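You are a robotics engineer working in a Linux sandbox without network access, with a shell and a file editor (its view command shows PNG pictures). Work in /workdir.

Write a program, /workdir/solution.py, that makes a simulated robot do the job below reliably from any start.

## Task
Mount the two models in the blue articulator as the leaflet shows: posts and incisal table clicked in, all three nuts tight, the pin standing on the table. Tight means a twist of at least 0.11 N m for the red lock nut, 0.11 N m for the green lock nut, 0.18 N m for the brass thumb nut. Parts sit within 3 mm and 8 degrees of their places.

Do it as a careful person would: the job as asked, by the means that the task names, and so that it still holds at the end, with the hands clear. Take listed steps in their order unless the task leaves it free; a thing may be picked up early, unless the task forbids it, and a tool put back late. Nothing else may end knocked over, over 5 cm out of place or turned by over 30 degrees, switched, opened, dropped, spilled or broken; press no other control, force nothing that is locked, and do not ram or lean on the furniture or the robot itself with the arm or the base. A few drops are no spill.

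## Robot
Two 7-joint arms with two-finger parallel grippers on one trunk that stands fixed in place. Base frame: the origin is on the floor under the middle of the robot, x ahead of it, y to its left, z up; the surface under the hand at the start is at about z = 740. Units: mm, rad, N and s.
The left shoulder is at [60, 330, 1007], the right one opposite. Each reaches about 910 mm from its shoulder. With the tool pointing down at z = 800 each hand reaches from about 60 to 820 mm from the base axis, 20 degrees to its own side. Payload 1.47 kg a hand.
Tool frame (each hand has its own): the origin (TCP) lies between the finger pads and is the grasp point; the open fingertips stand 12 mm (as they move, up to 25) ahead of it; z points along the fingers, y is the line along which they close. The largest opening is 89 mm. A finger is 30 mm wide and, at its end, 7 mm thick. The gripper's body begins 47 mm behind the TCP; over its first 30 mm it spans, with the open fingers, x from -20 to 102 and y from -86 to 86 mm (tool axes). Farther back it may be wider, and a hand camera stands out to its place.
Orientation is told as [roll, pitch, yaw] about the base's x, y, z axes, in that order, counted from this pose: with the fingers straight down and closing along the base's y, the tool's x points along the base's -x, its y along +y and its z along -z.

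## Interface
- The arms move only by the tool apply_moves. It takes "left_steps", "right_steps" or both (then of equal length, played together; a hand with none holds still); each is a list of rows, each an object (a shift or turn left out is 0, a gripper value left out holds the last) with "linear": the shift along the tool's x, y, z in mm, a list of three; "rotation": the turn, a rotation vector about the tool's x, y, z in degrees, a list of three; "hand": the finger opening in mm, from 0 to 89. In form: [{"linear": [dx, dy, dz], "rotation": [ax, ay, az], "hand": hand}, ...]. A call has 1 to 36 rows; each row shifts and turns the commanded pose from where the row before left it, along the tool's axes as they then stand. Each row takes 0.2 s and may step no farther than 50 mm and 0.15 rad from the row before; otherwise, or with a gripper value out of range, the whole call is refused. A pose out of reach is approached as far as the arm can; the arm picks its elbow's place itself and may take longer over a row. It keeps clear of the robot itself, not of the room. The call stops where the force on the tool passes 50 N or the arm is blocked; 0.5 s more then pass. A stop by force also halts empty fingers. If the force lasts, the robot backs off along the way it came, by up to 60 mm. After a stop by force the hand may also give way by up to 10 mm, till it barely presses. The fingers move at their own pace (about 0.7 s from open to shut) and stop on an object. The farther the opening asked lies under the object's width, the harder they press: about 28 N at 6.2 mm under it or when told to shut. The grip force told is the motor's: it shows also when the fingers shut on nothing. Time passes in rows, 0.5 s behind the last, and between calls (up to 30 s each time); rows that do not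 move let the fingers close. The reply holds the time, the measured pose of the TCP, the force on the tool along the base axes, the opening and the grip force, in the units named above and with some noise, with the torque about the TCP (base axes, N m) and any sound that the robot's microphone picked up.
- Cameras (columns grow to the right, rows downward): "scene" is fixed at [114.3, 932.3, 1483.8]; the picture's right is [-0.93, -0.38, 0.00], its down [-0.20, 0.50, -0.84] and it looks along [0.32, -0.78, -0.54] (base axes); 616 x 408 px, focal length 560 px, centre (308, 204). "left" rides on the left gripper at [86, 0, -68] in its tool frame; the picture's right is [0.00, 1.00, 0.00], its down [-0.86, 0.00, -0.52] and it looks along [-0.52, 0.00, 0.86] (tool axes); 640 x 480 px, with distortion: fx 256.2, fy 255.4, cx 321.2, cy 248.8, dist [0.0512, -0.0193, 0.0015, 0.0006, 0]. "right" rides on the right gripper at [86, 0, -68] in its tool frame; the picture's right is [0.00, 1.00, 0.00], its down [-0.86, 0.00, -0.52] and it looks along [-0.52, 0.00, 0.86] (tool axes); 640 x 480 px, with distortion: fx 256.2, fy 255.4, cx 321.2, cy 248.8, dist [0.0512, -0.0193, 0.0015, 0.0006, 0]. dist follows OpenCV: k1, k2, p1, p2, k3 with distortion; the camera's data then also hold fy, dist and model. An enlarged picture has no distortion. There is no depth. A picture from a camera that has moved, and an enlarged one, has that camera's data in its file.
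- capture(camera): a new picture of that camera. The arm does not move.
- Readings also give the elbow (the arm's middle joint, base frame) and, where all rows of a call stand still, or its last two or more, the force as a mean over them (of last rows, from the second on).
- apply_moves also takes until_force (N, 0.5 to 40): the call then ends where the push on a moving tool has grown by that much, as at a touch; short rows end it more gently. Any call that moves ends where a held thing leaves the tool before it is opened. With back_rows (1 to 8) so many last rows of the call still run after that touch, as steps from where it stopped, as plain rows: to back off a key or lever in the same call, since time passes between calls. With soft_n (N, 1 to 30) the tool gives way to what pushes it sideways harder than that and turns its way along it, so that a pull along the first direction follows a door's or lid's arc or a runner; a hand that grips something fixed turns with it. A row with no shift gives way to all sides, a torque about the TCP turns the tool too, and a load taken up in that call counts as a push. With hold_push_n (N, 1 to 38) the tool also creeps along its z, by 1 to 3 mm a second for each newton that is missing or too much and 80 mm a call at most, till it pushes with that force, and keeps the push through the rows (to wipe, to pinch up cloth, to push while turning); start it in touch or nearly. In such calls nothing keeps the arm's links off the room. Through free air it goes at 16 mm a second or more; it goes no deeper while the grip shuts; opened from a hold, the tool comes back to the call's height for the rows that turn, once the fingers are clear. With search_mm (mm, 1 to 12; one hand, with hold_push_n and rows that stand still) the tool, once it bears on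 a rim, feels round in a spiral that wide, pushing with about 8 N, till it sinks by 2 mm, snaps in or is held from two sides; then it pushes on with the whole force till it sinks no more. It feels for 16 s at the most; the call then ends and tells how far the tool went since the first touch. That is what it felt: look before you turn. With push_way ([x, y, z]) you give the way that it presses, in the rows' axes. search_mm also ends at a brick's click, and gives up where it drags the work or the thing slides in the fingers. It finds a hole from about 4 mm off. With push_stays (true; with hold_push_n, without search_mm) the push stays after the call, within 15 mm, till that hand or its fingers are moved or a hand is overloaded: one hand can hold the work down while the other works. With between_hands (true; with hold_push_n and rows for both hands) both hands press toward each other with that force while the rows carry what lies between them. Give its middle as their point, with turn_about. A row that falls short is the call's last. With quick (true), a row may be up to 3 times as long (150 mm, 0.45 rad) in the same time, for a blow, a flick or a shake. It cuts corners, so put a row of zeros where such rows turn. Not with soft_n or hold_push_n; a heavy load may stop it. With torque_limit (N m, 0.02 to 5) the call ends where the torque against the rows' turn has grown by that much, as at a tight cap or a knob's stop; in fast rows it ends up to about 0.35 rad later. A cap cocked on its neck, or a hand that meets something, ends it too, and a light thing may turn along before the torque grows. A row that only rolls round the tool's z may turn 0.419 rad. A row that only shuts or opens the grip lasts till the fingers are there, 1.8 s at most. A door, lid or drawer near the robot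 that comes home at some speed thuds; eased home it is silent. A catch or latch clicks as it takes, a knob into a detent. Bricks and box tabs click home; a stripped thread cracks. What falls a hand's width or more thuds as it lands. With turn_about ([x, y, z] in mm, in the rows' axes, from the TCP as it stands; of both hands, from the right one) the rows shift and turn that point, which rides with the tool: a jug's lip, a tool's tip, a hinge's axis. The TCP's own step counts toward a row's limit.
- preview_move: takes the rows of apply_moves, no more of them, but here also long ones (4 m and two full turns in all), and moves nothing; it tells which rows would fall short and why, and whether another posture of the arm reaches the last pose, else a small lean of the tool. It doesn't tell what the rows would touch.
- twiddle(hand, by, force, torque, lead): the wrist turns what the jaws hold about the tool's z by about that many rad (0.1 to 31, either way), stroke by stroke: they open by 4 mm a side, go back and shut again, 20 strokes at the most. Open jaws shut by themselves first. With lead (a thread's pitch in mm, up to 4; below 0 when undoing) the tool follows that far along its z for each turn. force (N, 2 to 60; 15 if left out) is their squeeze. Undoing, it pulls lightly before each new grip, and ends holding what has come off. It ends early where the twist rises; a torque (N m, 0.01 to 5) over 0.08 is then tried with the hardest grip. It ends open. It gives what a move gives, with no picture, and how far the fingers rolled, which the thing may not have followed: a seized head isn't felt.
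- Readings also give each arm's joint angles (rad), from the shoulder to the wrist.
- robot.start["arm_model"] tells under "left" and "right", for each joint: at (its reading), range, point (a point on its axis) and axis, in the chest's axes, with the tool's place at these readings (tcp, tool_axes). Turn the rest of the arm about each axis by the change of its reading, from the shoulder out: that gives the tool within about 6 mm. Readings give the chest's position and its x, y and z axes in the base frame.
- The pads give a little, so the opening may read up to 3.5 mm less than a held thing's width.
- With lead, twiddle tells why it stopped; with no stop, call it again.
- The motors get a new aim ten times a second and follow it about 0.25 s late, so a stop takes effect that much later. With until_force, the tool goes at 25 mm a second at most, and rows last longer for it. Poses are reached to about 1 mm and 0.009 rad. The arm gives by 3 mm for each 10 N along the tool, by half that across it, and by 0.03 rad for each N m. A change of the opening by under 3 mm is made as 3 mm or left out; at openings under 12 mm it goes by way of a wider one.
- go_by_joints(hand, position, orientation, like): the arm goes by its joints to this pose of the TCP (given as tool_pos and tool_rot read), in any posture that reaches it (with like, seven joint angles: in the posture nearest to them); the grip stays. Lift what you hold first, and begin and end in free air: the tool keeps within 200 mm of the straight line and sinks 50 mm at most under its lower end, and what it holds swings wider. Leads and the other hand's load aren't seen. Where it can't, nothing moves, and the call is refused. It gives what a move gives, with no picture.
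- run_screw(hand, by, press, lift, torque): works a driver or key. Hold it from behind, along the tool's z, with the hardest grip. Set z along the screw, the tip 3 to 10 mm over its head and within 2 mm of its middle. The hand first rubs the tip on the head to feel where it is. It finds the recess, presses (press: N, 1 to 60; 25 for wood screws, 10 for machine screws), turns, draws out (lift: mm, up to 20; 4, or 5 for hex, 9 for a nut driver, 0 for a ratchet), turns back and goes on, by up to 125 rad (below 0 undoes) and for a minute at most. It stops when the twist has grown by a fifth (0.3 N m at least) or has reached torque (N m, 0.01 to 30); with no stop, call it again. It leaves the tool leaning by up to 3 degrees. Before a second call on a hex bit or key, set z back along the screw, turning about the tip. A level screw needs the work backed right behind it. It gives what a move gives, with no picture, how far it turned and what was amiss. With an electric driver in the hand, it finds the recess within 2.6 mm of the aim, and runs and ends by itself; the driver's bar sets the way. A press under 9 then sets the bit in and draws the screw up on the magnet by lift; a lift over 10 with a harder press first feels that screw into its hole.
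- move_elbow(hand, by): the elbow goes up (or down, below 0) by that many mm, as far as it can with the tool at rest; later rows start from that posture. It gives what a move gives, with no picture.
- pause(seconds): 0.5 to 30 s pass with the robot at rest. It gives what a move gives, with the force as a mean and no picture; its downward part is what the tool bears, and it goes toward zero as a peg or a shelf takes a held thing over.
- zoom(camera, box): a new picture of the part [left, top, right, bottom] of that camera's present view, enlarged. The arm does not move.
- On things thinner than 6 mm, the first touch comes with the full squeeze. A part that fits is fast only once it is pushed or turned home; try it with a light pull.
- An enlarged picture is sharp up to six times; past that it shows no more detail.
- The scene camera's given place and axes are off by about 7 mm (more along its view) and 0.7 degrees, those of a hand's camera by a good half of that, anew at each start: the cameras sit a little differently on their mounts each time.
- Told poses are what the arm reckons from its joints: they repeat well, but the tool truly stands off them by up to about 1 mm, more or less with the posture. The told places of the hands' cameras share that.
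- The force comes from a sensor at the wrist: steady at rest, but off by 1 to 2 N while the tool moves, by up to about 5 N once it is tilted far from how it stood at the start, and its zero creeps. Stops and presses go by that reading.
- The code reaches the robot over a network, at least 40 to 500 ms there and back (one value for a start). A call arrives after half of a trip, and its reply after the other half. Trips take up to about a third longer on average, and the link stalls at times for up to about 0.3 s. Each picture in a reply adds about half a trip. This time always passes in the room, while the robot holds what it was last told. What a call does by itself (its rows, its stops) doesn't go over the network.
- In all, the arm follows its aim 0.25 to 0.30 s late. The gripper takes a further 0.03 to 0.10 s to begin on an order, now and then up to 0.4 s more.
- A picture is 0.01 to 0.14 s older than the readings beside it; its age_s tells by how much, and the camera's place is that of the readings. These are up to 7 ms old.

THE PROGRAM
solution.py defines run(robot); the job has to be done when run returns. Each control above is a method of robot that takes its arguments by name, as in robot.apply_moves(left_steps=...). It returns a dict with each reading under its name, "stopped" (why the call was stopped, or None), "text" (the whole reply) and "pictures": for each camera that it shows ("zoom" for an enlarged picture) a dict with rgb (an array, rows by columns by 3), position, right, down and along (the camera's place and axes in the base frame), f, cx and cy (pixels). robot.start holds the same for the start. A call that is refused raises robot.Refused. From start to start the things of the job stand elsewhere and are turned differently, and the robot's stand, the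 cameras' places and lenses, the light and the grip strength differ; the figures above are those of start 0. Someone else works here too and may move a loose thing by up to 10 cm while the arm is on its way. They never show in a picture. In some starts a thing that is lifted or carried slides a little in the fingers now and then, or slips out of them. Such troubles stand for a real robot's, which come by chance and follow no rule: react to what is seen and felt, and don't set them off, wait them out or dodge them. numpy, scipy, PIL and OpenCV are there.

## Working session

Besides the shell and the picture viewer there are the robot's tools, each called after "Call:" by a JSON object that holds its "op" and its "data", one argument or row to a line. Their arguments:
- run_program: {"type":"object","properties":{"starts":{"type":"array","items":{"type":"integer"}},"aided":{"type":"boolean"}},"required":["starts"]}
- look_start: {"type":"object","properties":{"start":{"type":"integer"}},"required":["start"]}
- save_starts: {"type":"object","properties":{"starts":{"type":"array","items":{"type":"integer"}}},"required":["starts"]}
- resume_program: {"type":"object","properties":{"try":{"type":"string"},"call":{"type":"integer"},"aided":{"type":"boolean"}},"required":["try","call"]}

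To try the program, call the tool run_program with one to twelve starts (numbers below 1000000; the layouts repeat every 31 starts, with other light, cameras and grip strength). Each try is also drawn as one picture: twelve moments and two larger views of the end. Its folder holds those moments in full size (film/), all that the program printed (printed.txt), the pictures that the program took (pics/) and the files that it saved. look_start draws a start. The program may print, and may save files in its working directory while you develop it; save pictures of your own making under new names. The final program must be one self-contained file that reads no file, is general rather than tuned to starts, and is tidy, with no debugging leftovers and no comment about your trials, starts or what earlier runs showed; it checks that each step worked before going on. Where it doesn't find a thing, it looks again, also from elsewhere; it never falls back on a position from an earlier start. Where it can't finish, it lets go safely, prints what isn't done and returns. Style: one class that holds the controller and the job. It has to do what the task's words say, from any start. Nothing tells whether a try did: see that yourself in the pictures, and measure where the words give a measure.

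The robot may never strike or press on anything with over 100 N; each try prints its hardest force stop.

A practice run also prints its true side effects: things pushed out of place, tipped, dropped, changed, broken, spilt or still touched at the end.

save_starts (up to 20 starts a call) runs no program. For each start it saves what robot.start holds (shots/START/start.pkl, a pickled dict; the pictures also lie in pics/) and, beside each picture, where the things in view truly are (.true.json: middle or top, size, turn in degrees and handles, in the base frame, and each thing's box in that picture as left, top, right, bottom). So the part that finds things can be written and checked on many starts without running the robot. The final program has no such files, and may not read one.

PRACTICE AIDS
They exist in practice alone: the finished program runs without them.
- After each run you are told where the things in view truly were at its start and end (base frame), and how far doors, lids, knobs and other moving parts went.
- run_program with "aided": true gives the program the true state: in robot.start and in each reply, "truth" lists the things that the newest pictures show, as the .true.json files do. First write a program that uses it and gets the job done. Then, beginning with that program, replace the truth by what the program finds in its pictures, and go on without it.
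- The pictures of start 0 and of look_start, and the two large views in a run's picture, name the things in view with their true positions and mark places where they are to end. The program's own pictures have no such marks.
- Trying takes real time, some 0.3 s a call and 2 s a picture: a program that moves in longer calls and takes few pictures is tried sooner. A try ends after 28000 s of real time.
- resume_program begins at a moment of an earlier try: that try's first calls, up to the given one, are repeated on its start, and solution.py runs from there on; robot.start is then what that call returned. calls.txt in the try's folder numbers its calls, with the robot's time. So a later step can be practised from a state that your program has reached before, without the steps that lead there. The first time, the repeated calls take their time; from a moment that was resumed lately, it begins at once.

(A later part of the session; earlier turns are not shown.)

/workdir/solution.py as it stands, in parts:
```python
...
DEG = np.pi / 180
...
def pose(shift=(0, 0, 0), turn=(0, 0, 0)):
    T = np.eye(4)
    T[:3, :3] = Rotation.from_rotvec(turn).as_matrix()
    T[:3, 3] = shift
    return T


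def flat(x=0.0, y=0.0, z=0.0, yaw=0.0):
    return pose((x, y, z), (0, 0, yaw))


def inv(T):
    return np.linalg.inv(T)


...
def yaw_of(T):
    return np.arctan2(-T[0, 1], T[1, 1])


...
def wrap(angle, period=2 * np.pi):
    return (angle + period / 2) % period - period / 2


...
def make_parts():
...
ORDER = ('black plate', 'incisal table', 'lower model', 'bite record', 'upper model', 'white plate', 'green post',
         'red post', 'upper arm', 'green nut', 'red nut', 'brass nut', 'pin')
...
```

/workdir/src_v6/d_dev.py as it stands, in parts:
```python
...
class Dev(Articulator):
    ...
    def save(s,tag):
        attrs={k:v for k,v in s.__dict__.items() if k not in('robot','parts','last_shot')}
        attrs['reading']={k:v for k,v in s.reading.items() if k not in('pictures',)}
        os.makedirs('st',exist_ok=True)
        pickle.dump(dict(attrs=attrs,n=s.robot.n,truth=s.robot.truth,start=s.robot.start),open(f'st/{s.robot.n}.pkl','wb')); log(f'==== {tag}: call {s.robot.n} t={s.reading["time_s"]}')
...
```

Call:
{"op": "run_program", "data": {
  "starts": [1000,2002,28,29,30,3009,4001,5005,6006,7007,8012,9013]
}}

```text
start 1000: the program ran to its end; ended at 1509 s after 595 calls; force stops 0; side effects: none; picture: runs/043_start1000/film.png
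truly, at the start (base frame, mm): articulator frame middle [613.0, -139.0, 750.0], turned -85.0 degrees; incisal pin middle [717.0, -19.0, 789.0], turned -74.0 degrees; black mounting plate middle [461.0, -30.0, 746.0], turned 175.0 degrees; white mounting plate middle [697.0, 158.0, 755.0], turned -68.0 degrees; yellow lower model middle [408.0, 81.0, 752.0], turned -93.0 degrees; purple bite record middle [407.0, -230.0, 744.0], turned 72.0 degrees; green upper model middle [600.0, 31.0, 754.0], turned 102.0 degrees; upper arm middle [651.0, -390.0, 748.0], turned -91.0 degrees; red post middle [707.0, 26.0, 793.0], turned -74.0 degrees; red lock nut middle [476.0, -179.0, 747.0], turned -148.0 degrees; green post middle [693.0, 76.0, 793.0], turned -74.0 degrees; green lock nut middle [611.0, -250.0, 747.0], turned -73.0 degrees; incisal table middle [754.0, -401.0, 747.0], turned -158.0 degrees; brass thumb nut middle [752.0, -148.0, 747.0], turned 77.0 degrees; premolar die middle [569.0, -484.0, 763.0], turned -90.0 degrees; three-tooth segment middle [570.0, -518.0, 765.0], turned -90.0 degrees
truly, at the end (base frame, mm): articulator frame middle [612.0, -139.0, 750.0], turned -86.0 degrees; incisal pin middle [557.0, -142.0, 810.0], turned -116.0 degrees; black mounting plate middle [619.0, -139.0, 758.0], turned 93.0 degrees; white mounting plate middle [619.0, -138.0, 824.0], turned -91.0 degrees; yellow lower model middle [618.0, -139.0, 772.0], turned -88.0 degrees; purple bite record middle [615.0, -139.0, 784.0], turned -90.0 degrees; green upper model middle [618.0, -139.0, 800.0], turned -91.0 degrees; upper arm middle [611.0, -139.0, 825.0], turned -87.0 degrees; red post middle [668.0, -89.0, 791.0], turned -86.0 degrees; red lock nut middle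 [676.0, -88.0, 833.0], turned -143.0 degrees; green post middle [675.0, -181.0, 791.0], turned -86.0 degrees; green lock nut middle [682.0, -180.0, 833.0], turned -64.0 degrees; incisal table middle [557.0, -143.0, 760.0], turned -176.0 degrees; three-tooth segment middle [570.0, -518.0, 765.0], turned -90.0 degrees; bridge die middle [569.0, -552.0, 763.0], turned -90.0 degrees; premolar die middle [569.0, -484.0, 763.0], turned -90.0 degrees
All parts are mounted.

start 2002: the program ran to its end; ended at 1426 s after 560 calls; force stops 0; side effects: none; picture: runs/043_start2002/film.png
truly, at the start (base frame, mm): articulator frame middle [483.0, -54.0, 750.0], turned 168.0 degrees; incisal pin middle [739.0, 68.0, 789.0], turned -97.0 degrees; black mounting plate middle [683.0, -192.0, 746.0], turned 42.0 degrees; white mounting plate middle [463.0, 162.0, 755.0], turned -152.0 degrees; yellow lower model middle [607.0, 187.0, 752.0], turned -38.0 degrees; purple bite record middle [385.0, -370.0, 744.0], turned 73.0 degrees; green upper model middle [673.0, -75.0, 754.0], turned -175.0 degrees; upper arm middle [611.0, -314.0, 748.0], turned 85.0 degrees; red post middle [747.0, 114.0, 793.0], turned -97.0 degrees; red lock nut middle [543.0, -194.0, 747.0], turned 54.0 degrees; green post middle [754.0, 166.0, 793.0], turned -97.0 degrees; green lock nut middle [731.0, -289.0, 747.0], turned 178.0 degrees; incisal table middle [476.0, -187.0, 747.0], turned -58.0 degrees; brass thumb nut middle [606.0, -109.0, 747.0], turned -79.0 degrees; premolar die middle [569.0, -434.0, 763.0], turned -90.0 degrees; three-tooth segment middle [570.0, -468.0, 765.0], turned -90.0 degrees
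truly, at the end (base frame, mm): articulator frame middle [482.0, -56.0, 750.0], turned 169.0 degrees; incisal pin middle [494.0, -1.0, 810.0], turned -162.0 degrees; black mounting plate middle [481.0, -62.0, 758.0], turned 168.0 degrees; white mounting plate middle [483.0, -62.0, 824.0], turned 165.0 degrees; yellow lower model middle [482.0, -61.0, 772.0], turned 168.0 degrees; purple bite record middle [483.0, -58.0, 784.0], turned 168.0 degrees; green upper model middle [483.0, -61.0, 800.0], turned 164.0 degrees; upper arm middle [484.0, -54.0, 825.0], turned 170.0 degrees; red post middle [516.0, -123.0, 791.0], turned 169.0 degrees; red lock nut middle [514.0, -130.0, 833.0], turned 134.0 degrees; green post middle [425.0, -105.0, 791.0], turned 169.0 degrees; green lock nut middle [424.0, -112.0, 833.0], turned 111.0 degrees; incisal table middle [493.0, -1.0, 760.0], turned -101.0 degrees; brass thumb nut middle [483.0, -62.0, 832.0], turned -10.0 degrees; left incisor segment middle [570.0, -536.0, 765.0], turned -90.0 degrees; bridge die middle [569.0, -502.0, 763.0], turned -90.0 degrees
All parts are mounted.

start 28: the program ran to its end; ended at 1413 s after 527 calls; force stops 0; side effects: none; picture: runs/043_start28/film.png
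truly, at the start (base frame, mm): articulator frame middle [533.0, -124.0, 750.0], turned -78.0 degrees; incisal pin middle [684.0, -52.0, 789.0], turned -81.0 degrees; black mounting plate middle [364.0, -167.0, 746.0], turned 155.0 degrees; white mounting plate middle [540.0, 10.0, 755.0], turned 7.0 degrees; yellow lower model middle [445.0, 8.0, 752.0], turned -61.0 degrees; purple bite record middle [604.0, -283.0, 744.0], turned 151.0 degrees; green upper model middle [436.0, -283.0, 754.0], turned 113.0 degrees; upper arm middle [652.0, -415.0, 748.0], turned -117.0 degrees; red post middle [680.0, -6.0, 793.0], turned -81.0 degrees; red lock nut middle [492.0, -395.0, 747.0], turned -89.0 degrees; green post middle [671.0, 45.0, 793.0], turned -81.0 degrees; green lock nut middle [696.0, -306.0, 747.0], turned 176.0 degrees; incisal table middle [666.0, -197.0, 747.0], turned -144.0 degrees; brass thumb nut middle [444.0, -442.0, 747.0], turned 174.0 degrees; small steel ring middle [499.0, 195.0, 767.0], turned -90.0 degrees; yellow silicone ring middle [584.0, 195.0, 767.0], turned -90.0 degrees
truly, at the end (base frame, mm): articulator frame middle [534.0, -124.0, 750.0], turned -78.0 degrees; incisal pin middle [479.0, -135.0, 810.0], turned -168.0 degrees; black mounting plate middle [540.0, -123.0, 758.0], turned 101.0 degrees; white mounting plate middle [541.0, -124.0, 824.0], turned -83.0 degrees; yellow lower model middle [539.0, -123.0, 772.0], turned -81.0 degrees; purple bite record middle [536.0, -124.0, 784.0], turned -81.0 degrees; green upper model middle [539.0, -124.0, 800.0], turned -83.0 degrees; upper arm middle [532.0, -125.0, 825.0], turned -79.0 degrees; red post middle [582.0, -66.0, 791.0], turned -78.0 degrees; green post middle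 [602.0, -156.0, 791.0], turned -78.0 degrees; green lock nut middle [609.0, -155.0, 833.0], turned -112.0 degrees; incisal table middle [480.0, -136.0, 760.0], turned -168.0 degrees; premolar die middle [519.0, -534.0, 763.0], turned -90.0 degrees; three-tooth segment middle [519.0, -569.0, 765.0], turned -90.0 degrees; bridge die middle [519.0, -602.0, 763.0], turned -90.0 degrees; die rack middle [519.0, -585.0, 749.0], turned -90.0 degrees
All parts are mounted.

start 29: the program ran to its end; ended at 1433 s after 597 calls; force stops 0; side effects: none; picture: runs/043_start29/film.png
truly, at the start (base frame, mm): articulator frame middle [621.0, -63.0, 750.0], turned -19.0 degrees; incisal pin middle [767.0, 67.0, 789.0], turned -79.0 degrees; black mounting plate middle [479.0, 70.0, 746.0], turned 125.0 degrees; white mounting plate middle [434.0, 188.0, 755.0], turned -18.0 degrees; yellow lower model middle [605.0, 101.0, 752.0], turned -152.0 degrees; purple bite record middle [458.0, -350.0, 744.0], turned -32.0 degrees; green upper model middle [450.0, -35.0, 754.0], turned -85.0 degrees; upper arm middle [703.0, -296.0, 748.0], turned 137.0 degrees; red post middle [760.0, 114.0, 793.0], turned -79.0 degrees; red lock nut middle [550.0, -189.0, 747.0], turned 179.0 degrees; green post middle [750.0, 165.0, 793.0], turned -79.0 degrees; green lock nut middle [767.0, -172.0, 747.0], turned 54.0 degrees; incisal table middle [450.0, -209.0, 747.0], turned -86.0 degrees; brass thumb nut middle [354.0, -289.0, 747.0], turned 22.0 degrees; small steel ring middle [549.0, 295.0, 767.0], turned -90.0 degrees; yellow silicone ring middle [634.0, 295.0, 767.0], turned -90.0 degrees
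truly, at the end (base frame, mm): articulator frame middle [609.0, -69.0, 750.0], turned -18.0 degrees; incisal pin middle [593.0, -122.0, 810.0], turned -108.0 degrees; black mounting plate middle [611.0, -63.0, 758.0], turned -18.0 degrees; white mounting plate middle [612.0, -63.0, 824.0], turned -22.0 degrees; yellow lower model middle [611.0, -65.0, 772.0], turned -19.0 degrees; purple bite record middle [610.0, -67.0, 784.0], turned -21.0 degrees; green upper model middle [612.0, -64.0, 800.0], turned -23.0 degrees; upper arm middle [610.0, -71.0, 825.0], turned -18.0 degrees; red post middle [583.0, 1.0, 791.0], turned -18.0 degrees; red lock nut middle [585.0, 8.0, 833.0], turned -73.0 degrees; green post middle [671.0, -27.0, 791.0], turned -18.0 degrees; green lock nut middle [673.0, -20.0, 833.0], turned 66.0 degrees; incisal table middle [592.0, -122.0, 760.0], turned -108.0 degrees; brass thumb nut middle [612.0, -63.0, 832.0], turned 91.0 degrees; left incisor segment middle [570.0, -536.0, 765.0], turned -90.0 degrees; bridge die middle [569.0, -502.0, 763.0], turned -90.0 degrees
All parts are mounted.

start 30: the program ran to its end; ended at 1343 s after 539 calls; force stops 0; side effects: none; picture: runs/043_start30/film.png
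truly, at the start (base frame, mm): articulator frame middle [604.0, -88.0, 750.0], turned -109.0 degrees; incisal pin middle [701.0, 41.0, 789.0], turned -83.0 degrees; black mounting plate middle [486.0, 130.0, 746.0], turned 75.0 degrees; white mounting plate middle [574.0, 183.0, 755.0], turned -109.0 degrees; yellow lower model middle [419.0, 15.0, 752.0], turned -102.0 degrees; purple bite record middle [459.0, -263.0, 744.0], turned 32.0 degrees; green upper model middle [400.0, -103.0, 754.0], turned 126.0 degrees; upper arm middle [622.0, -332.0, 748.0], turned -91.0 degrees; red post middle [698.0, 88.0, 793.0], turned -83.0 degrees; red lock nut middle [329.0, -11.0, 747.0], turned 23.0 degrees; green post middle [692.0, 140.0, 793.0], turned -83.0 degrees; green lock nut middle [675.0, -227.0, 747.0], turned -177.0 degrees; incisal table middle [735.0, -93.0, 747.0], turned 46.0 degrees; brass thumb nut middle [565.0, 60.0, 747.0], turned 150.0 degrees; small steel ring middle [499.0, 295.0, 767.0], turned -90.0 degrees; yellow silicone ring middle [584.0, 295.0, 767.0], turned -90.0 degrees
truly, at the end (base frame, mm): articulator frame middle [606.0, -87.0, 750.0], turned -108.0 degrees; incisal pin middle [553.0, -68.0, 810.0], turned -48.0 degrees; black mounting plate middle [611.0, -89.0, 758.0], turned 71.0 degrees; white mounting plate middle [612.0, -88.0, 824.0], turned -114.0 degrees; yellow lower model middle [610.0, -89.0, 772.0], turned -109.0 degrees; purple bite record middle [608.0, -87.0, 784.0], turned -111.0 degrees; green upper model middle [611.0, -88.0, 800.0], turned -114.0 degrees; upper arm middle [604.0, -86.0, 825.0], turned -109.0 degrees; red post middle [676.0, -62.0, 791.0], turned -108.0 degrees; red lock nut middle [683.0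, -64.0, 833.0], turned 95.0 degrees; green post middle [648.0, -149.0, 791.0], turned -108.0 degrees; green lock nut middle [654.0, -151.0, 833.0], turned 164.0 degrees; brass thumb nut middle [612.0, -88.0, 832.0], turned -179.0 degrees; left incisor segment middle [520.0, -536.0, 765.0], turned -90.0 degrees; bridge die middle [519.0, -502.0, 763.0], turned -90.0 degrees; three-tooth segment middle [520.0, -468.0, 765.0], turned -90.0 degrees
All parts are mounted.

start 3009: the program ran to its end; ended at 1648 s after 612 calls; force stops 0; side effects: none; picture: runs/043_start3009/film.png
truly, at the start (base frame, mm): articulator frame middle [666.0, 51.0, 750.0], turned -92.0 degrees; incisal pin middle [774.0, 187.0, 789.0], turned -62.0 degrees; black mounting plate middle [479.0, 59.0, 746.0], turned -13.0 degrees; white mounting plate middle [607.0, 155.0, 755.0], turned 88.0 degrees; yellow lower model middle [552.0, 254.0, 752.0], turned -61.0 degrees; purple bite record middle [418.0, -98.0, 744.0], turned -87.0 degrees; green upper model middle [805.0, -41.0, 754.0], turned -56.0 degrees; upper arm middle [720.0, -205.0, 748.0], turned 91.0 degrees; red post middle [755.0, 229.0, 793.0], turned -62.0 degrees; red lock nut middle [550.0, 83.0, 747.0], turned 86.0 degrees; green post middle [731.0, 276.0, 793.0], turned -62.0 degrees; green lock nut middle [832.0, -172.0, 747.0], turned 140.0 degrees; incisal table middle [558.0, -124.0, 747.0], turned -20.0 degrees; brass thumb nut middle [657.0, -97.0, 747.0], turned 117.0 degrees; small steel ring middle [599.0, 395.0, 767.0], turned -90.0 degrees; premolar die middle [619.0, -334.0, 763.0], turned -90.0 degrees
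truly, at the end (base frame, mm): articulator frame middle [609.0, 25.0, 750.0], turned -87.0 degrees; incisal pin middle [553.0, 22.0, 810.0], turned -27.0 degrees; black mounting plate middle [615.0, 24.0, 758.0], turned -88.0 degrees; white mounting plate middle [615.0, 24.0, 824.0], turned 87.0 degrees; yellow lower model middle [614.0, 24.0, 772.0], turned -89.0 degrees; purple bite record middle [611.0, 24.0, 784.0], turned -90.0 degrees; green upper model middle [614.0, 24.0, 800.0], turned -92.0 degrees; upper arm middle [607.0, 24.0, 825.0], turned -88.0 degrees; red post middle [666.0, 73.0, 791.0], turned -87.0 degrees; red lock nut middle [673.0, 73.0, 833.0], turned -61.0 degrees; green post middle [670.0, -19.0, 791.0], turned -88.0 degrees; green lock nut middle [677.0, -19.0, 833.0], turned 142.0 degrees; incisal table middle [553.0, 22.0, 760.0], turned 3.0 degrees; brass thumb nut middle [615.0, 24.0, 832.0], turned -74.0 degrees; large steel ring middle [599.0, 475.0, 767.0], turned -90.0 degrees; left incisor segment middle [619.0, -436.0, 765.0], turned -90.0 degrees
All parts are mounted.

start 4001: the program ran to its end; ended at 1722 s after 681 calls; force stops 0; side effects: none; picture: runs/043_start4001/film.png
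truly, at the start (base frame, mm): articulator frame middle [666.0, 51.0, 750.0], turned -92.0 degrees; incisal pin middle [774.0, 187.0, 789.0], turned -62.0 degrees; black mounting plate middle [479.0, 59.0, 746.0], turned -13.0 degrees; white mounting plate middle [607.0, 155.0, 755.0], turned 88.0 degrees; yellow lower model middle [552.0, 254.0, 752.0], turned -61.0 degrees; purple bite record middle [418.0, -98.0, 744.0], turned -87.0 degrees; green upper model middle [805.0, -41.0, 754.0], turned -56.0 degrees; upper arm middle [720.0, -205.0, 748.0], turned 91.0 degrees; red post middle [755.0, 229.0, 793.0], turned -62.0 degrees; red lock nut middle [550.0, 83.0, 747.0], turned 86.0 degrees; green post middle [731.0, 276.0, 793.0], turned -62.0 degrees; green lock nut middle [832.0, -172.0, 747.0], turned 140.0 degrees; incisal table middle [558.0, -124.0, 747.0], turned -20.0 degrees; brass thumb nut middle [657.0, -97.0, 747.0], turned 117.0 degrees; small steel ring middle [599.0, 395.0, 767.0], turned -90.0 degrees; yellow silicone ring middle [684.0, 395.0, 767.0], turned -90.0 degrees
truly, at the end (base frame, mm): articulator frame middle [612.0, 21.0, 750.0], turned -91.0 degrees; incisal pin middle [557.0, 20.0, 810.0], turned -61.0 degrees; black mounting plate middle [618.0, 21.0, 758.0], turned -91.0 degrees; white mounting plate middle [619.0, 19.0, 824.0], turned 85.0 degrees; yellow lower model middle [617.0, 20.0, 772.0], turned -92.0 degrees; purple bite record middle [614.0, 20.0, 784.0], turned -94.0 degrees; green upper model middle [617.0, 20.0, 800.0], turned -95.0 degrees; upper arm middle [610.0, 19.0, 825.0], turned -91.0 degrees; red post middle [672.0, 66.0, 791.0], turned -91.0 degrees; red lock nut middle [679.0, 66.0, 833.0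], turned -75.0 degrees; green post middle [670.0, -26.0, 791.0], turned -91.0 degrees; green lock nut middle [677.0, -26.0, 833.0], turned 145.0 degrees; incisal table middle [556.0, 22.0, 760.0], turned 88.0 degrees; brass thumb nut middle [619.0, 19.0, 832.0], turned -77.0 degrees; large steel ring middle [599.0, 475.0, 767.0], turned -90.0 degrees; small steel ring middle [599.0, 395.0, 767.0], turned -90.0 degrees
All parts are mounted.

start 5005: the program ran to its end; ended at 1932 s after 703 calls; force stops 0; side effects: none; picture: runs/043_start5005/film.png
truly, at the start (base frame, mm): articulator frame middle [662.0, -14.0, 750.0], turned -94.0 degrees; incisal pin middle [697.0, 188.0, 789.0], turned -99.0 degrees; black mounting plate middle [559.0, 142.0, 746.0], turned 49.0 degrees; white mounting plate middle [495.0, -131.0, 755.0], turned -9.0 degrees; yellow lower model middle [439.0, 78.0, 752.0], turned -86.0 degrees; purple bite record middle [466.0, -241.0, 744.0], turned 81.0 degrees; green upper model middle [660.0, 107.0, 754.0], turned -98.0 degrees; upper arm middle [636.0, -259.0, 748.0], turned 129.0 degrees; red post middle [707.0, 233.0, 793.0], turned -99.0 degrees; red lock nut middle [525.0, -14.0, 747.0], turned -7.0 degrees; green post middle [714.0, 285.0, 793.0], turned -99.0 degrees; green lock nut middle [801.0, -234.0, 747.0], turned -142.0 degrees; incisal table middle [823.0, -115.0, 747.0], turned -106.0 degrees; brass thumb nut middle [635.0, -129.0, 747.0], turned -111.0 degrees; small steel ring middle [599.0, 345.0, 767.0], turned -90.0 degrees; large steel ring middle [599.0, 425.0, 767.0], turned -90.0 degrees
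truly, at the end (base frame, mm): articulator frame middle [617.0, -36.0, 750.0], turned -75.0 degrees; incisal pin middle [563.0, -50.0, 810.0], turned -45.0 degrees; black mounting plate middle [623.0, -34.0, 758.0], turned -76.0 degrees; white mounting plate middle [622.0, -34.0, 824.0], turned -79.0 degrees; yellow lower model middle [622.0, -35.0, 772.0], turned -76.0 degrees; purple bite record middle [619.0, -35.0, 784.0], turned -78.0 degrees; green upper model middle [622.0, -34.0, 800.0], turned -79.0 degrees; upper arm middle [614.0, -36.0, 825.0], turned -75.0 degrees; red post middle [662.0, 24.0, 791.0], turned -75.0 degrees; red lock nut middle [669.0, 26.0, 833.0], turned 130.0 degrees; green post middle [686.0, -64.0, 791.0], turned -75.0 degrees; green lock nut middle [693.0, -63.0, 833.0], turned 72.0 degrees; incisal table middle [563.0, -50.0, 760.0], turned -164.0 degrees; brass thumb nut middle [622.0, -34.0, 832.0], turned -22.0 degrees; left incisor segment middle [620.0, -486.0, 765.0], turned -90.0 degrees; large steel ring middle [599.0, 425.0, 767.0], turned -90.0 degrees
All parts are mounted.

start 6006: the program ran to its end; ended at 1534 s after 599 calls; force stops 0; side effects: none; picture: runs/043_start6006/film.png
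truly, at the start (base frame, mm): articulator frame middle [629.0, -172.0, 750.0], turned -97.0 degrees; incisal pin middle [761.0, -18.0, 789.0], turned -89.0 degrees; black mounting plate middle [425.0, -118.0, 746.0], turned 128.0 degrees; white mounting plate middle [734.0, 172.0, 755.0], turned 13.0 degrees; yellow lower model middle [603.0, 139.0, 752.0], turned 60.0 degrees; purple bite record middle [495.0, -428.0, 744.0], turned -10.0 degrees; green upper model middle [602.0, 41.0, 754.0], turned 179.0 degrees; upper arm middle [720.0, -356.0, 748.0], turned 175.0 degrees; red post middle [763.0, 29.0, 793.0], turned -89.0 degrees; red lock nut middle [500.0, -80.0, 747.0], turned 163.0 degrees; green post middle [762.0, 81.0, 793.0], turned -89.0 degrees; green lock nut middle [756.0, -168.0, 747.0], turned -72.0 degrees; incisal table middle [458.0, -231.0, 747.0], turned -164.0 degrees; brass thumb nut middle [587.0, -299.0, 747.0], turned 61.0 degrees; small steel ring middle [549.0, 245.0, 767.0], turned -90.0 degrees; yellow silicone ring middle [634.0, 245.0, 767.0], turned -90.0 degrees
truly, at the end (base frame, mm): articulator frame middle [629.0, -171.0, 750.0], turned -98.0 degrees; incisal pin middle [575.0, -162.0, 810.0], turned -129.0 degrees; black mounting plate middle [636.0, -173.0, 758.0], turned -99.0 degrees; white mounting plate middle [636.0, -173.0, 824.0], turned -104.0 degrees; yellow lower model middle [635.0, -173.0, 772.0], turned -100.0 degrees; green upper model middle [635.0, -173.0, 800.0], turned -103.0 degrees; upper arm middle [627.0, -171.0, 825.0], turned -99.0 degrees; red post middle [695.0, -135.0, 791.0], turned -98.0 degrees; red lock nut middle [702.0, -136.0, 833.0], turned 96.0 degrees; green post middle [681.0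, -226.0, 791.0], turned -98.0 degrees; green lock nut middle [689.0, -227.0, 833.0], turned -138.0 degrees; incisal table middle [574.0, -163.0, 760.0], turned 173.0 degrees; brass thumb nut middle [636.0, -173.0, 832.0], turned 71.0 degrees; three-tooth segment middle [570.0, -518.0, 765.0], turned -90.0 degrees; bridge die middle [569.0, -552.0, 763.0], turned -90.0 degrees; left incisor segment middle [570.0, -586.0, 765.0], turned -90.0 degrees
All parts are mounted.

start 7007: the program ran to its end; ended at 1336 s after 550 calls; force stops 0; side effects: none; picture: runs/043_start7007/film.png
truly, at the start (base frame, mm): articulator frame middle [698.0, -184.0, 750.0], turned -94.0 degrees; incisal pin middle [809.0, 18.0, 789.0], turned -62.0 degrees; black mounting plate middle [509.0, -201.0, 746.0], turned 110.0 degrees; white mounting plate middle [594.0, -74.0, 755.0], turned 8.0 degrees; yellow lower model middle [473.0, 47.0, 752.0], turned -131.0 degrees; purple bite record middle [656.0, -465.0, 744.0], turned 171.0 degrees; green upper model middle [668.0, 62.0, 754.0], turned 28.0 degrees; upper arm middle [754.0, -354.0, 748.0], turned -91.0 degrees; red post middle [789.0, 60.0, 793.0], turned -62.0 degrees; red lock nut middle [595.0, -294.0, 747.0], turned 19.0 degrees; green post middle [765.0, 106.0, 793.0], turned -62.0 degrees; green lock nut middle [489.0, -350.0, 747.0], turned 19.0 degrees; incisal table middle [521.0, -479.0, 747.0], turned -144.0 degrees; brass thumb nut middle [488.0, -127.0, 747.0], turned -92.0 degrees; premolar die middle [619.0, -534.0, 763.0], turned -90.0 degrees; three-tooth segment middle [620.0, -568.0, 765.0], turned -90.0 degrees
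truly, at the end (base frame, mm): articulator frame middle [654.0, -192.0, 750.0], turned -95.0 degrees; incisal pin middle [599.0, -186.0, 810.0], turned -36.0 degrees; black mounting plate middle [660.0, -193.0, 758.0], turned -95.0 degrees; white mounting plate middle [660.0, -192.0, 824.0], turned 80.0 degrees; yellow lower model middle [659.0, -193.0, 772.0], turned -96.0 degrees; purple bite record middle [656.0, -192.0, 784.0], turned -98.0 degrees; green upper model middle [659.0, -193.0, 800.0], turned -100.0 degrees; upper arm middle [652.0, -191.0, 825.0], turned -95.0 degrees; red post middle [717.0, -152.0, 791.0], turned -94.0 degrees; red lock nut middle [724.0, -152.0, 833.0], turned -40.0 degrees; green post middle [709.0, -243.0, 791.0], turned -95.0 degrees; green lock nut middle [717.0, -244.0, 833.0], turned -45.0 degrees; incisal table middle [599.0, -188.0, 760.0], turned 175.0 degrees; brass thumb nut middle [660.0, -192.0, 832.0], turned -75.0 degrees; premolar die middle [619.0, -534.0, 763.0], turned -90.0 degrees; three-tooth segment middle [620.0, -568.0, 765.0], turned -90.0 degrees
All parts are mounted.

start 8012: the program ran to its end; ended at 1590 s after 629 calls; force stops 0; side effects: none; picture: runs/043_start8012/film.png
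truly, at the start (base frame, mm): articulator frame middle [662.0, -14.0, 750.0], turned -94.0 degrees; incisal pin middle [697.0, 188.0, 789.0], turned -99.0 degrees; black mounting plate middle [559.0, 142.0, 746.0], turned 49.0 degrees; white mounting plate middle [495.0, -131.0, 755.0], turned -9.0 degrees; yellow lower model middle [439.0, 78.0, 752.0], turned -86.0 degrees; purple bite record middle [466.0, -241.0, 744.0], turned 81.0 degrees; green upper model middle [660.0, 107.0, 754.0], turned -98.0 degrees; upper arm middle [636.0, -259.0, 748.0], turned 129.0 degrees; red post middle [707.0, 233.0, 793.0], turned -99.0 degrees; red lock nut middle [525.0, -14.0, 747.0], turned -7.0 degrees; green post middle [714.0, 285.0, 793.0], turned -99.0 degrees; green lock nut middle [801.0, -234.0, 747.0], turned -142.0 degrees; incisal table middle [823.0, -115.0, 747.0], turned -106.0 degrees; brass thumb nut middle [635.0, -129.0, 747.0], turned -111.0 degrees; premolar die middle [619.0, -384.0, 763.0], turned -90.0 degrees; three-tooth segment middle [620.0, -418.0, 765.0], turned -90.0 degrees
truly, at the end (base frame, mm): articulator frame middle [614.0, -35.0, 750.0], turned -75.0 degrees; incisal pin middle [561.0, -51.0, 810.0], turned -14.0 degrees; black mounting plate middle [620.0, -34.0, 758.0], turned -76.0 degrees; white mounting plate middle [620.0, -35.0, 824.0], turned -80.0 degrees; yellow lower model middle [619.0, -35.0, 772.0], turned -76.0 degrees; purple bite record middle [616.0, -36.0, 784.0], turned -78.0 degrees; green upper model middle [619.0, -35.0, 800.0], turned -80.0 degrees; upper arm middle [612.0, -37.0, 825.0], turned -75.0 degrees; red post middle [660.0, 24.0, 791.0], turned -75.0 degrees; red lock nut middle [667.0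, 26.0, 833.0], turned 129.0 degrees; green post middle [683.0, -64.0, 791.0], turned -75.0 degrees; green lock nut middle [690.0, -63.0, 833.0], turned 12.0 degrees; incisal table middle [560.0, -50.0, 760.0], turned -165.0 degrees; brass thumb nut middle [620.0, -35.0, 832.0], turned 70.0 degrees; left incisor segment middle [620.0, -486.0, 765.0], turned -90.0 degrees; large steel ring middle [599.0, 425.0, 767.0], turned -90.0 degrees
All parts are mounted.

start 9013: the program ran to its end; ended at 1433 s after 610 calls; force stops 0; side effects: none; picture: runs/043_start9013/film.png
truly, at the start (base frame, mm): articulator frame middle [629.0, -172.0, 750.0], turned -97.0 degrees; incisal pin middle [761.0, -18.0, 789.0], turned -89.0 degrees; black mounting plate middle [425.0, -118.0, 746.0], turned 128.0 degrees; white mounting plate middle [734.0, 172.0, 755.0], turned 13.0 degrees; yellow lower model middle [603.0, 139.0, 752.0], turned 60.0 degrees; purple bite record middle [495.0, -428.0, 744.0], turned -10.0 degrees; green upper model middle [602.0, 41.0, 754.0], turned 179.0 degrees; upper arm middle [720.0, -356.0, 748.0], turned 175.0 degrees; red post middle [763.0, 29.0, 793.0], turned -89.0 degrees; red lock nut middle [500.0, -80.0, 747.0], turned 163.0 degrees; green post middle [762.0, 81.0, 793.0], turned -89.0 degrees; green lock nut middle [756.0, -168.0, 747.0], turned -72.0 degrees; incisal table middle [458.0, -231.0, 747.0], turned -164.0 degrees; brass thumb nut middle [587.0, -299.0, 747.0], turned 61.0 degrees; premolar die middle [569.0, -484.0, 763.0], turned -90.0 degrees; small steel ring middle [549.0, 245.0, 767.0], turned -90.0 degrees
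truly, at the end (base frame, mm): articulator frame middle [630.0, -172.0, 750.0], turned -98.0 degrees; incisal pin middle [576.0, -161.0, 810.0], turned -128.0 degrees; black mounting plate middle [637.0, -173.0, 758.0], turned 81.0 degrees; white mounting plate middle [637.0, -171.0, 824.0], turned -104.0 degrees; yellow lower model middle [636.0, -172.0, 772.0], turned -100.0 degrees; purple bite record middle [633.0, -171.0, 784.0], turned -102.0 degrees; green upper model middle [636.0, -171.0, 800.0], turned -104.0 degrees; upper arm middle [629.0, -170.0, 825.0], turned -99.0 degrees; red post middle [696.0, -135.0, 791.0], turned -98.0 degrees; red lock nut middle [703.0, -136.0, 833.0], turned 96.0 degrees; green post middle [683.0, -226.0, 791.0], turned -98.0 degrees; green lock nut middle [690.0, -227.0, 833.0], turned -108.0 degrees; incisal table middle [575.0, -164.0, 760.0], turned -98.0 degrees; brass thumb nut middle [637.0, -171.0, 832.0], turned 71.0 degrees; three-tooth segment middle [570.0, -518.0, 765.0], turned -90.0 degrees; bridge die middle [569.0, -552.0, 763.0], turned -90.0 degrees
All parts are mounted.
```

```bash
cd /workdir; export OMP_NUM_THREADS=1; cat > /tmp/u7.py <<'E'
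import sys; sys.path.insert(0,'/workdir')
from solution import *
P=make_parts()
MID={'frame':(0,-6.5,10.5),'black plate':(0,0,6),'incisal table':(0,0,7.5),'lower model':(0,-1,11.5),'bite record':(0,-3.8,4),'upper model':(0,-1,14),'white plate':(0,0,15),'green post':(0,3.1,47),'red post':(0,3.1,47),'upper arm':(0,-8.5,8),'green nut':(0,0,7),'red nut':(0,0,7),'brass nut':(0,0,7),'pin':(0,0,43)}
K=['frame','pin','black plate','white plate','lower model','bite record','upper model','upper arm','red post','red nut','green post','green nut','incisal table','brass nut']
N=None
D={1000:[(612,-139,750,-86),(557,-142,810,0),(619,-139,758,93),(619,-138,824,-91),(618,-139,772,-88),(615,-139,784,-90),(618,-139,800,-91),(611,-139,825,-87),(668,-89,791,-86),(676,-88,833,0),(675,-181,791,-86),(682,-180,833,0),(557,-143,760,-176),N],
2002:[(482,-56,750,169),(494,-1,810,0),(481,-62,758,168),(483,-62,824,165),(482,-61,772,168),(483,-58,784,168),(483,-61,800,164),(484,-54,825,170),(516,-123,791,169),(514,-130,833,0),(425,-105,791,169),(424,-112,833,0),(493,-1,760,-101),(483,-62,832,0)],
28:[(534,-124,750,-78),(479,-135,810,0),(540,-123,758,101),(541,-124,824,-83),(539,-123,772,-81),(536,-124,784,-81),(539,-124,800,-83),(532,-125,825,-79),(582,-66,791,-78),N,(602,-156,791,-78),(609,-155,833,0),(480,-136,760,-168),N],
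29:[(609,-69,750,-18),(593,-122,810,0),(611,-63,758,-18),(612,-63,824,-22),(611,-65,772,-19),(610,-67,784,-21),(612,-64,800,-23),(610,-71,825,-18),(583,1,791,-18),(585,8,833,0),(671,-27,791,-18),(673,-20,833,0),(592,-122,760,-108),(612,-63,832,0)],
30:[(606,-87,750,-108),(553,-68,810,0),(611,-89,758,71),(612,-88,824,-114),(610,-89,772,-109),(608,-87,784,-111),(611,-88,800,-114),(604,-86,825,-109),(676,-62,791,-108),(683,-64,833,0),(648,-149,791,-108),(654,-151,833,0),N,(612,-88,832,0)],
3009:[(609,25,750,-87),(553,22,810,0),(615,24,758,-88),(615,24,824,87),(614,24,772,-89),(611,24,784,-90),(614,24,800,-92),(607,24,825,-88),(666,73,791,-87),(673,73,833,0),(670,-19,791,-88),(677,-19,833,0),(553,22,760,3),(615,24,832,0)],
4001:[(612,21,750,-91),(557,20,810,0),(618,21,758,-91),(619,19,824,85),(617,20,772,-92),(614,20,784,-94),(617,20,800,-95),(610,19,825,-91),(672,66,791,-91),(679,66,833,0),(670,-26,791,-91),(677,-26,833,0),(556,22,760,88),(619,19,832,0)],
5005:[(617,-36,750,-75),(563,-50,810,0),(623,-34,758,-76),(622,-34,824,-79),(622,-35,772,-76),(619,-35,784,-78),(622,-34,800,-79),(614,-36,825,-75),(662,24,791,-75),(669,26,833,0),(686,-64,791,-75),(693,-63,833,0),(563,-50,760,-164),(622,-34,832,0)],
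6006:[(629,-171,750,-98),(575,-162,810,0),(636,-173,758,-99),(636,-173,824,-104),(635,-173,772,-100),N,(635,-173,800,-103),(627,-171,825,-99),(695,-135,791,-98),(702,-136,833,0),(681,-226,791,-98),(689,-227,833,0),(574,-163,760,173),(636,-173,832,0)],
7007:[(654,-192,750,-95),(599,-186,810,0),(660,-193,758,-95),(660,-192,824,80),(659,-193,772,-96),(656,-192,784,-98),(659,-193,800,-100),(652,-191,825,-95),(717,-152,791,-94),(724,-152,833,0),(709,-243,791,-95),(717,-244,833,0),(599,-188,760,175),(660,-192,832,0)],
8012:[(614,-35,750,-75),(561,-51,810,0),(620,-34,758,-76),(620,-35,824,-80),(619,-35,772,-76),(616,-36,784,-78),(619,-35,800,-80),(612,-37,825,-75),(660,24,791,-75),(667,26,833,0),(683,-64,791,-75),(690,-63,833,0),(560,-50,760,-165),(620,-35,832,0)],
9013:[(630,-172,750,-98),(576,-161,810,0),(637,-173,758,81),(637,-171,824,-104),(636,-172,772,-100),(633,-171,784,-102),(636,-171,800,-104),(629,-170,825,-99),(696,-135,791,-98),(703,-136,833,0),(683,-226,791,-98),(690,-227,833,0),(575,-164,760,-98),(637,-171,832,0)]}
for s,rows in D.items():
    W={k:flat(*r[:3],r[3]*DEG)@pose(-np.array(MID[k])) for k,r in zip(K,rows) if r}
    E={k:inv(P[k].seat)@inv(W['frame'])@W[k] for k in ORDER if k in W}
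    d={k:np.linalg.norm(T[:3,3]) for k,T in E.items()}; a={k:abs(wrap(yaw_of(T),2*np.pi/P[k].fold))/DEG for k,T in E.items() if P[k].fold}
    print(s,'worst %.1f mm (%s), %.0f deg (%s)'%(max(d.values()),max(d,key=d.get),max(a.values()),max(a,key=a.get)),'not listed:',[k for k in ORDER if k not in W])
E
python3 /tmp/u7.py; python3 - <<'E'
import glob,os,sys,numpy as np
sys.path.insert(0,'/workdir/dev')
from PIL import Image, ImageDraw
runs=[1000,2002,28,29,30,3009,4001,5005,6006,7007,8012,9013]
W=Image.new('RGB',(4*360,3*270))
for i,s in enumerate(runs):
    fs=sorted(glob.glob(f'/workdir/runs/043_start{s}/pics/*_zoom.png'),key=lambda f:int(os.path.basename(f).split('_')[0]))
    a=np.array(Image.open(fs[-2]).convert('RGB')).astype(float); a=np.clip(255*(a/np.percentile(a,99.5))**.75,0,255).astype(np.uint8)
    im=Image.fromarray(a).resize((360,270)); ImageDraw.Draw(im).text((4,4),str(s),fill=(255,255,0)); W.paste(im,(i%4*360,i//4*270))
W.save('/tmp/m.png')
E
```

```text
1000 worst 1.4 mm (upper arm), 5 deg (white plate) not listed: ['brass nut']
2002 worst 2.5 mm (brass nut), 5 deg (upper model) not listed: []
28 worst 1.5 mm (white plate), 5 deg (white plate) not listed: ['red nut', 'brass nut']
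29 worst 1.9 mm (upper arm), 5 deg (upper model) not listed: []
30 worst 1.9 mm (pin), 6 deg (upper model) not listed: ['incisal table']
3009 worst 2.0 mm (green nut), 6 deg (white plate) not listed: []
4001 worst 2.3 mm (upper arm), 4 deg (upper model) not listed: []
5005 worst 1.7 mm (brass nut), 4 deg (upper model) not listed: []
6006 worst 1.7 mm (pin), 6 deg (white plate) not listed: ['bite record']
7007 worst 1.3 mm (incisal table), 5 deg (upper model) not listed: []
8012 worst 2.0 mm (bite record), 5 deg (upper model) not listed: []
9013 worst 3.5 mm (pin), 6 deg (upper model) not listed: []
```

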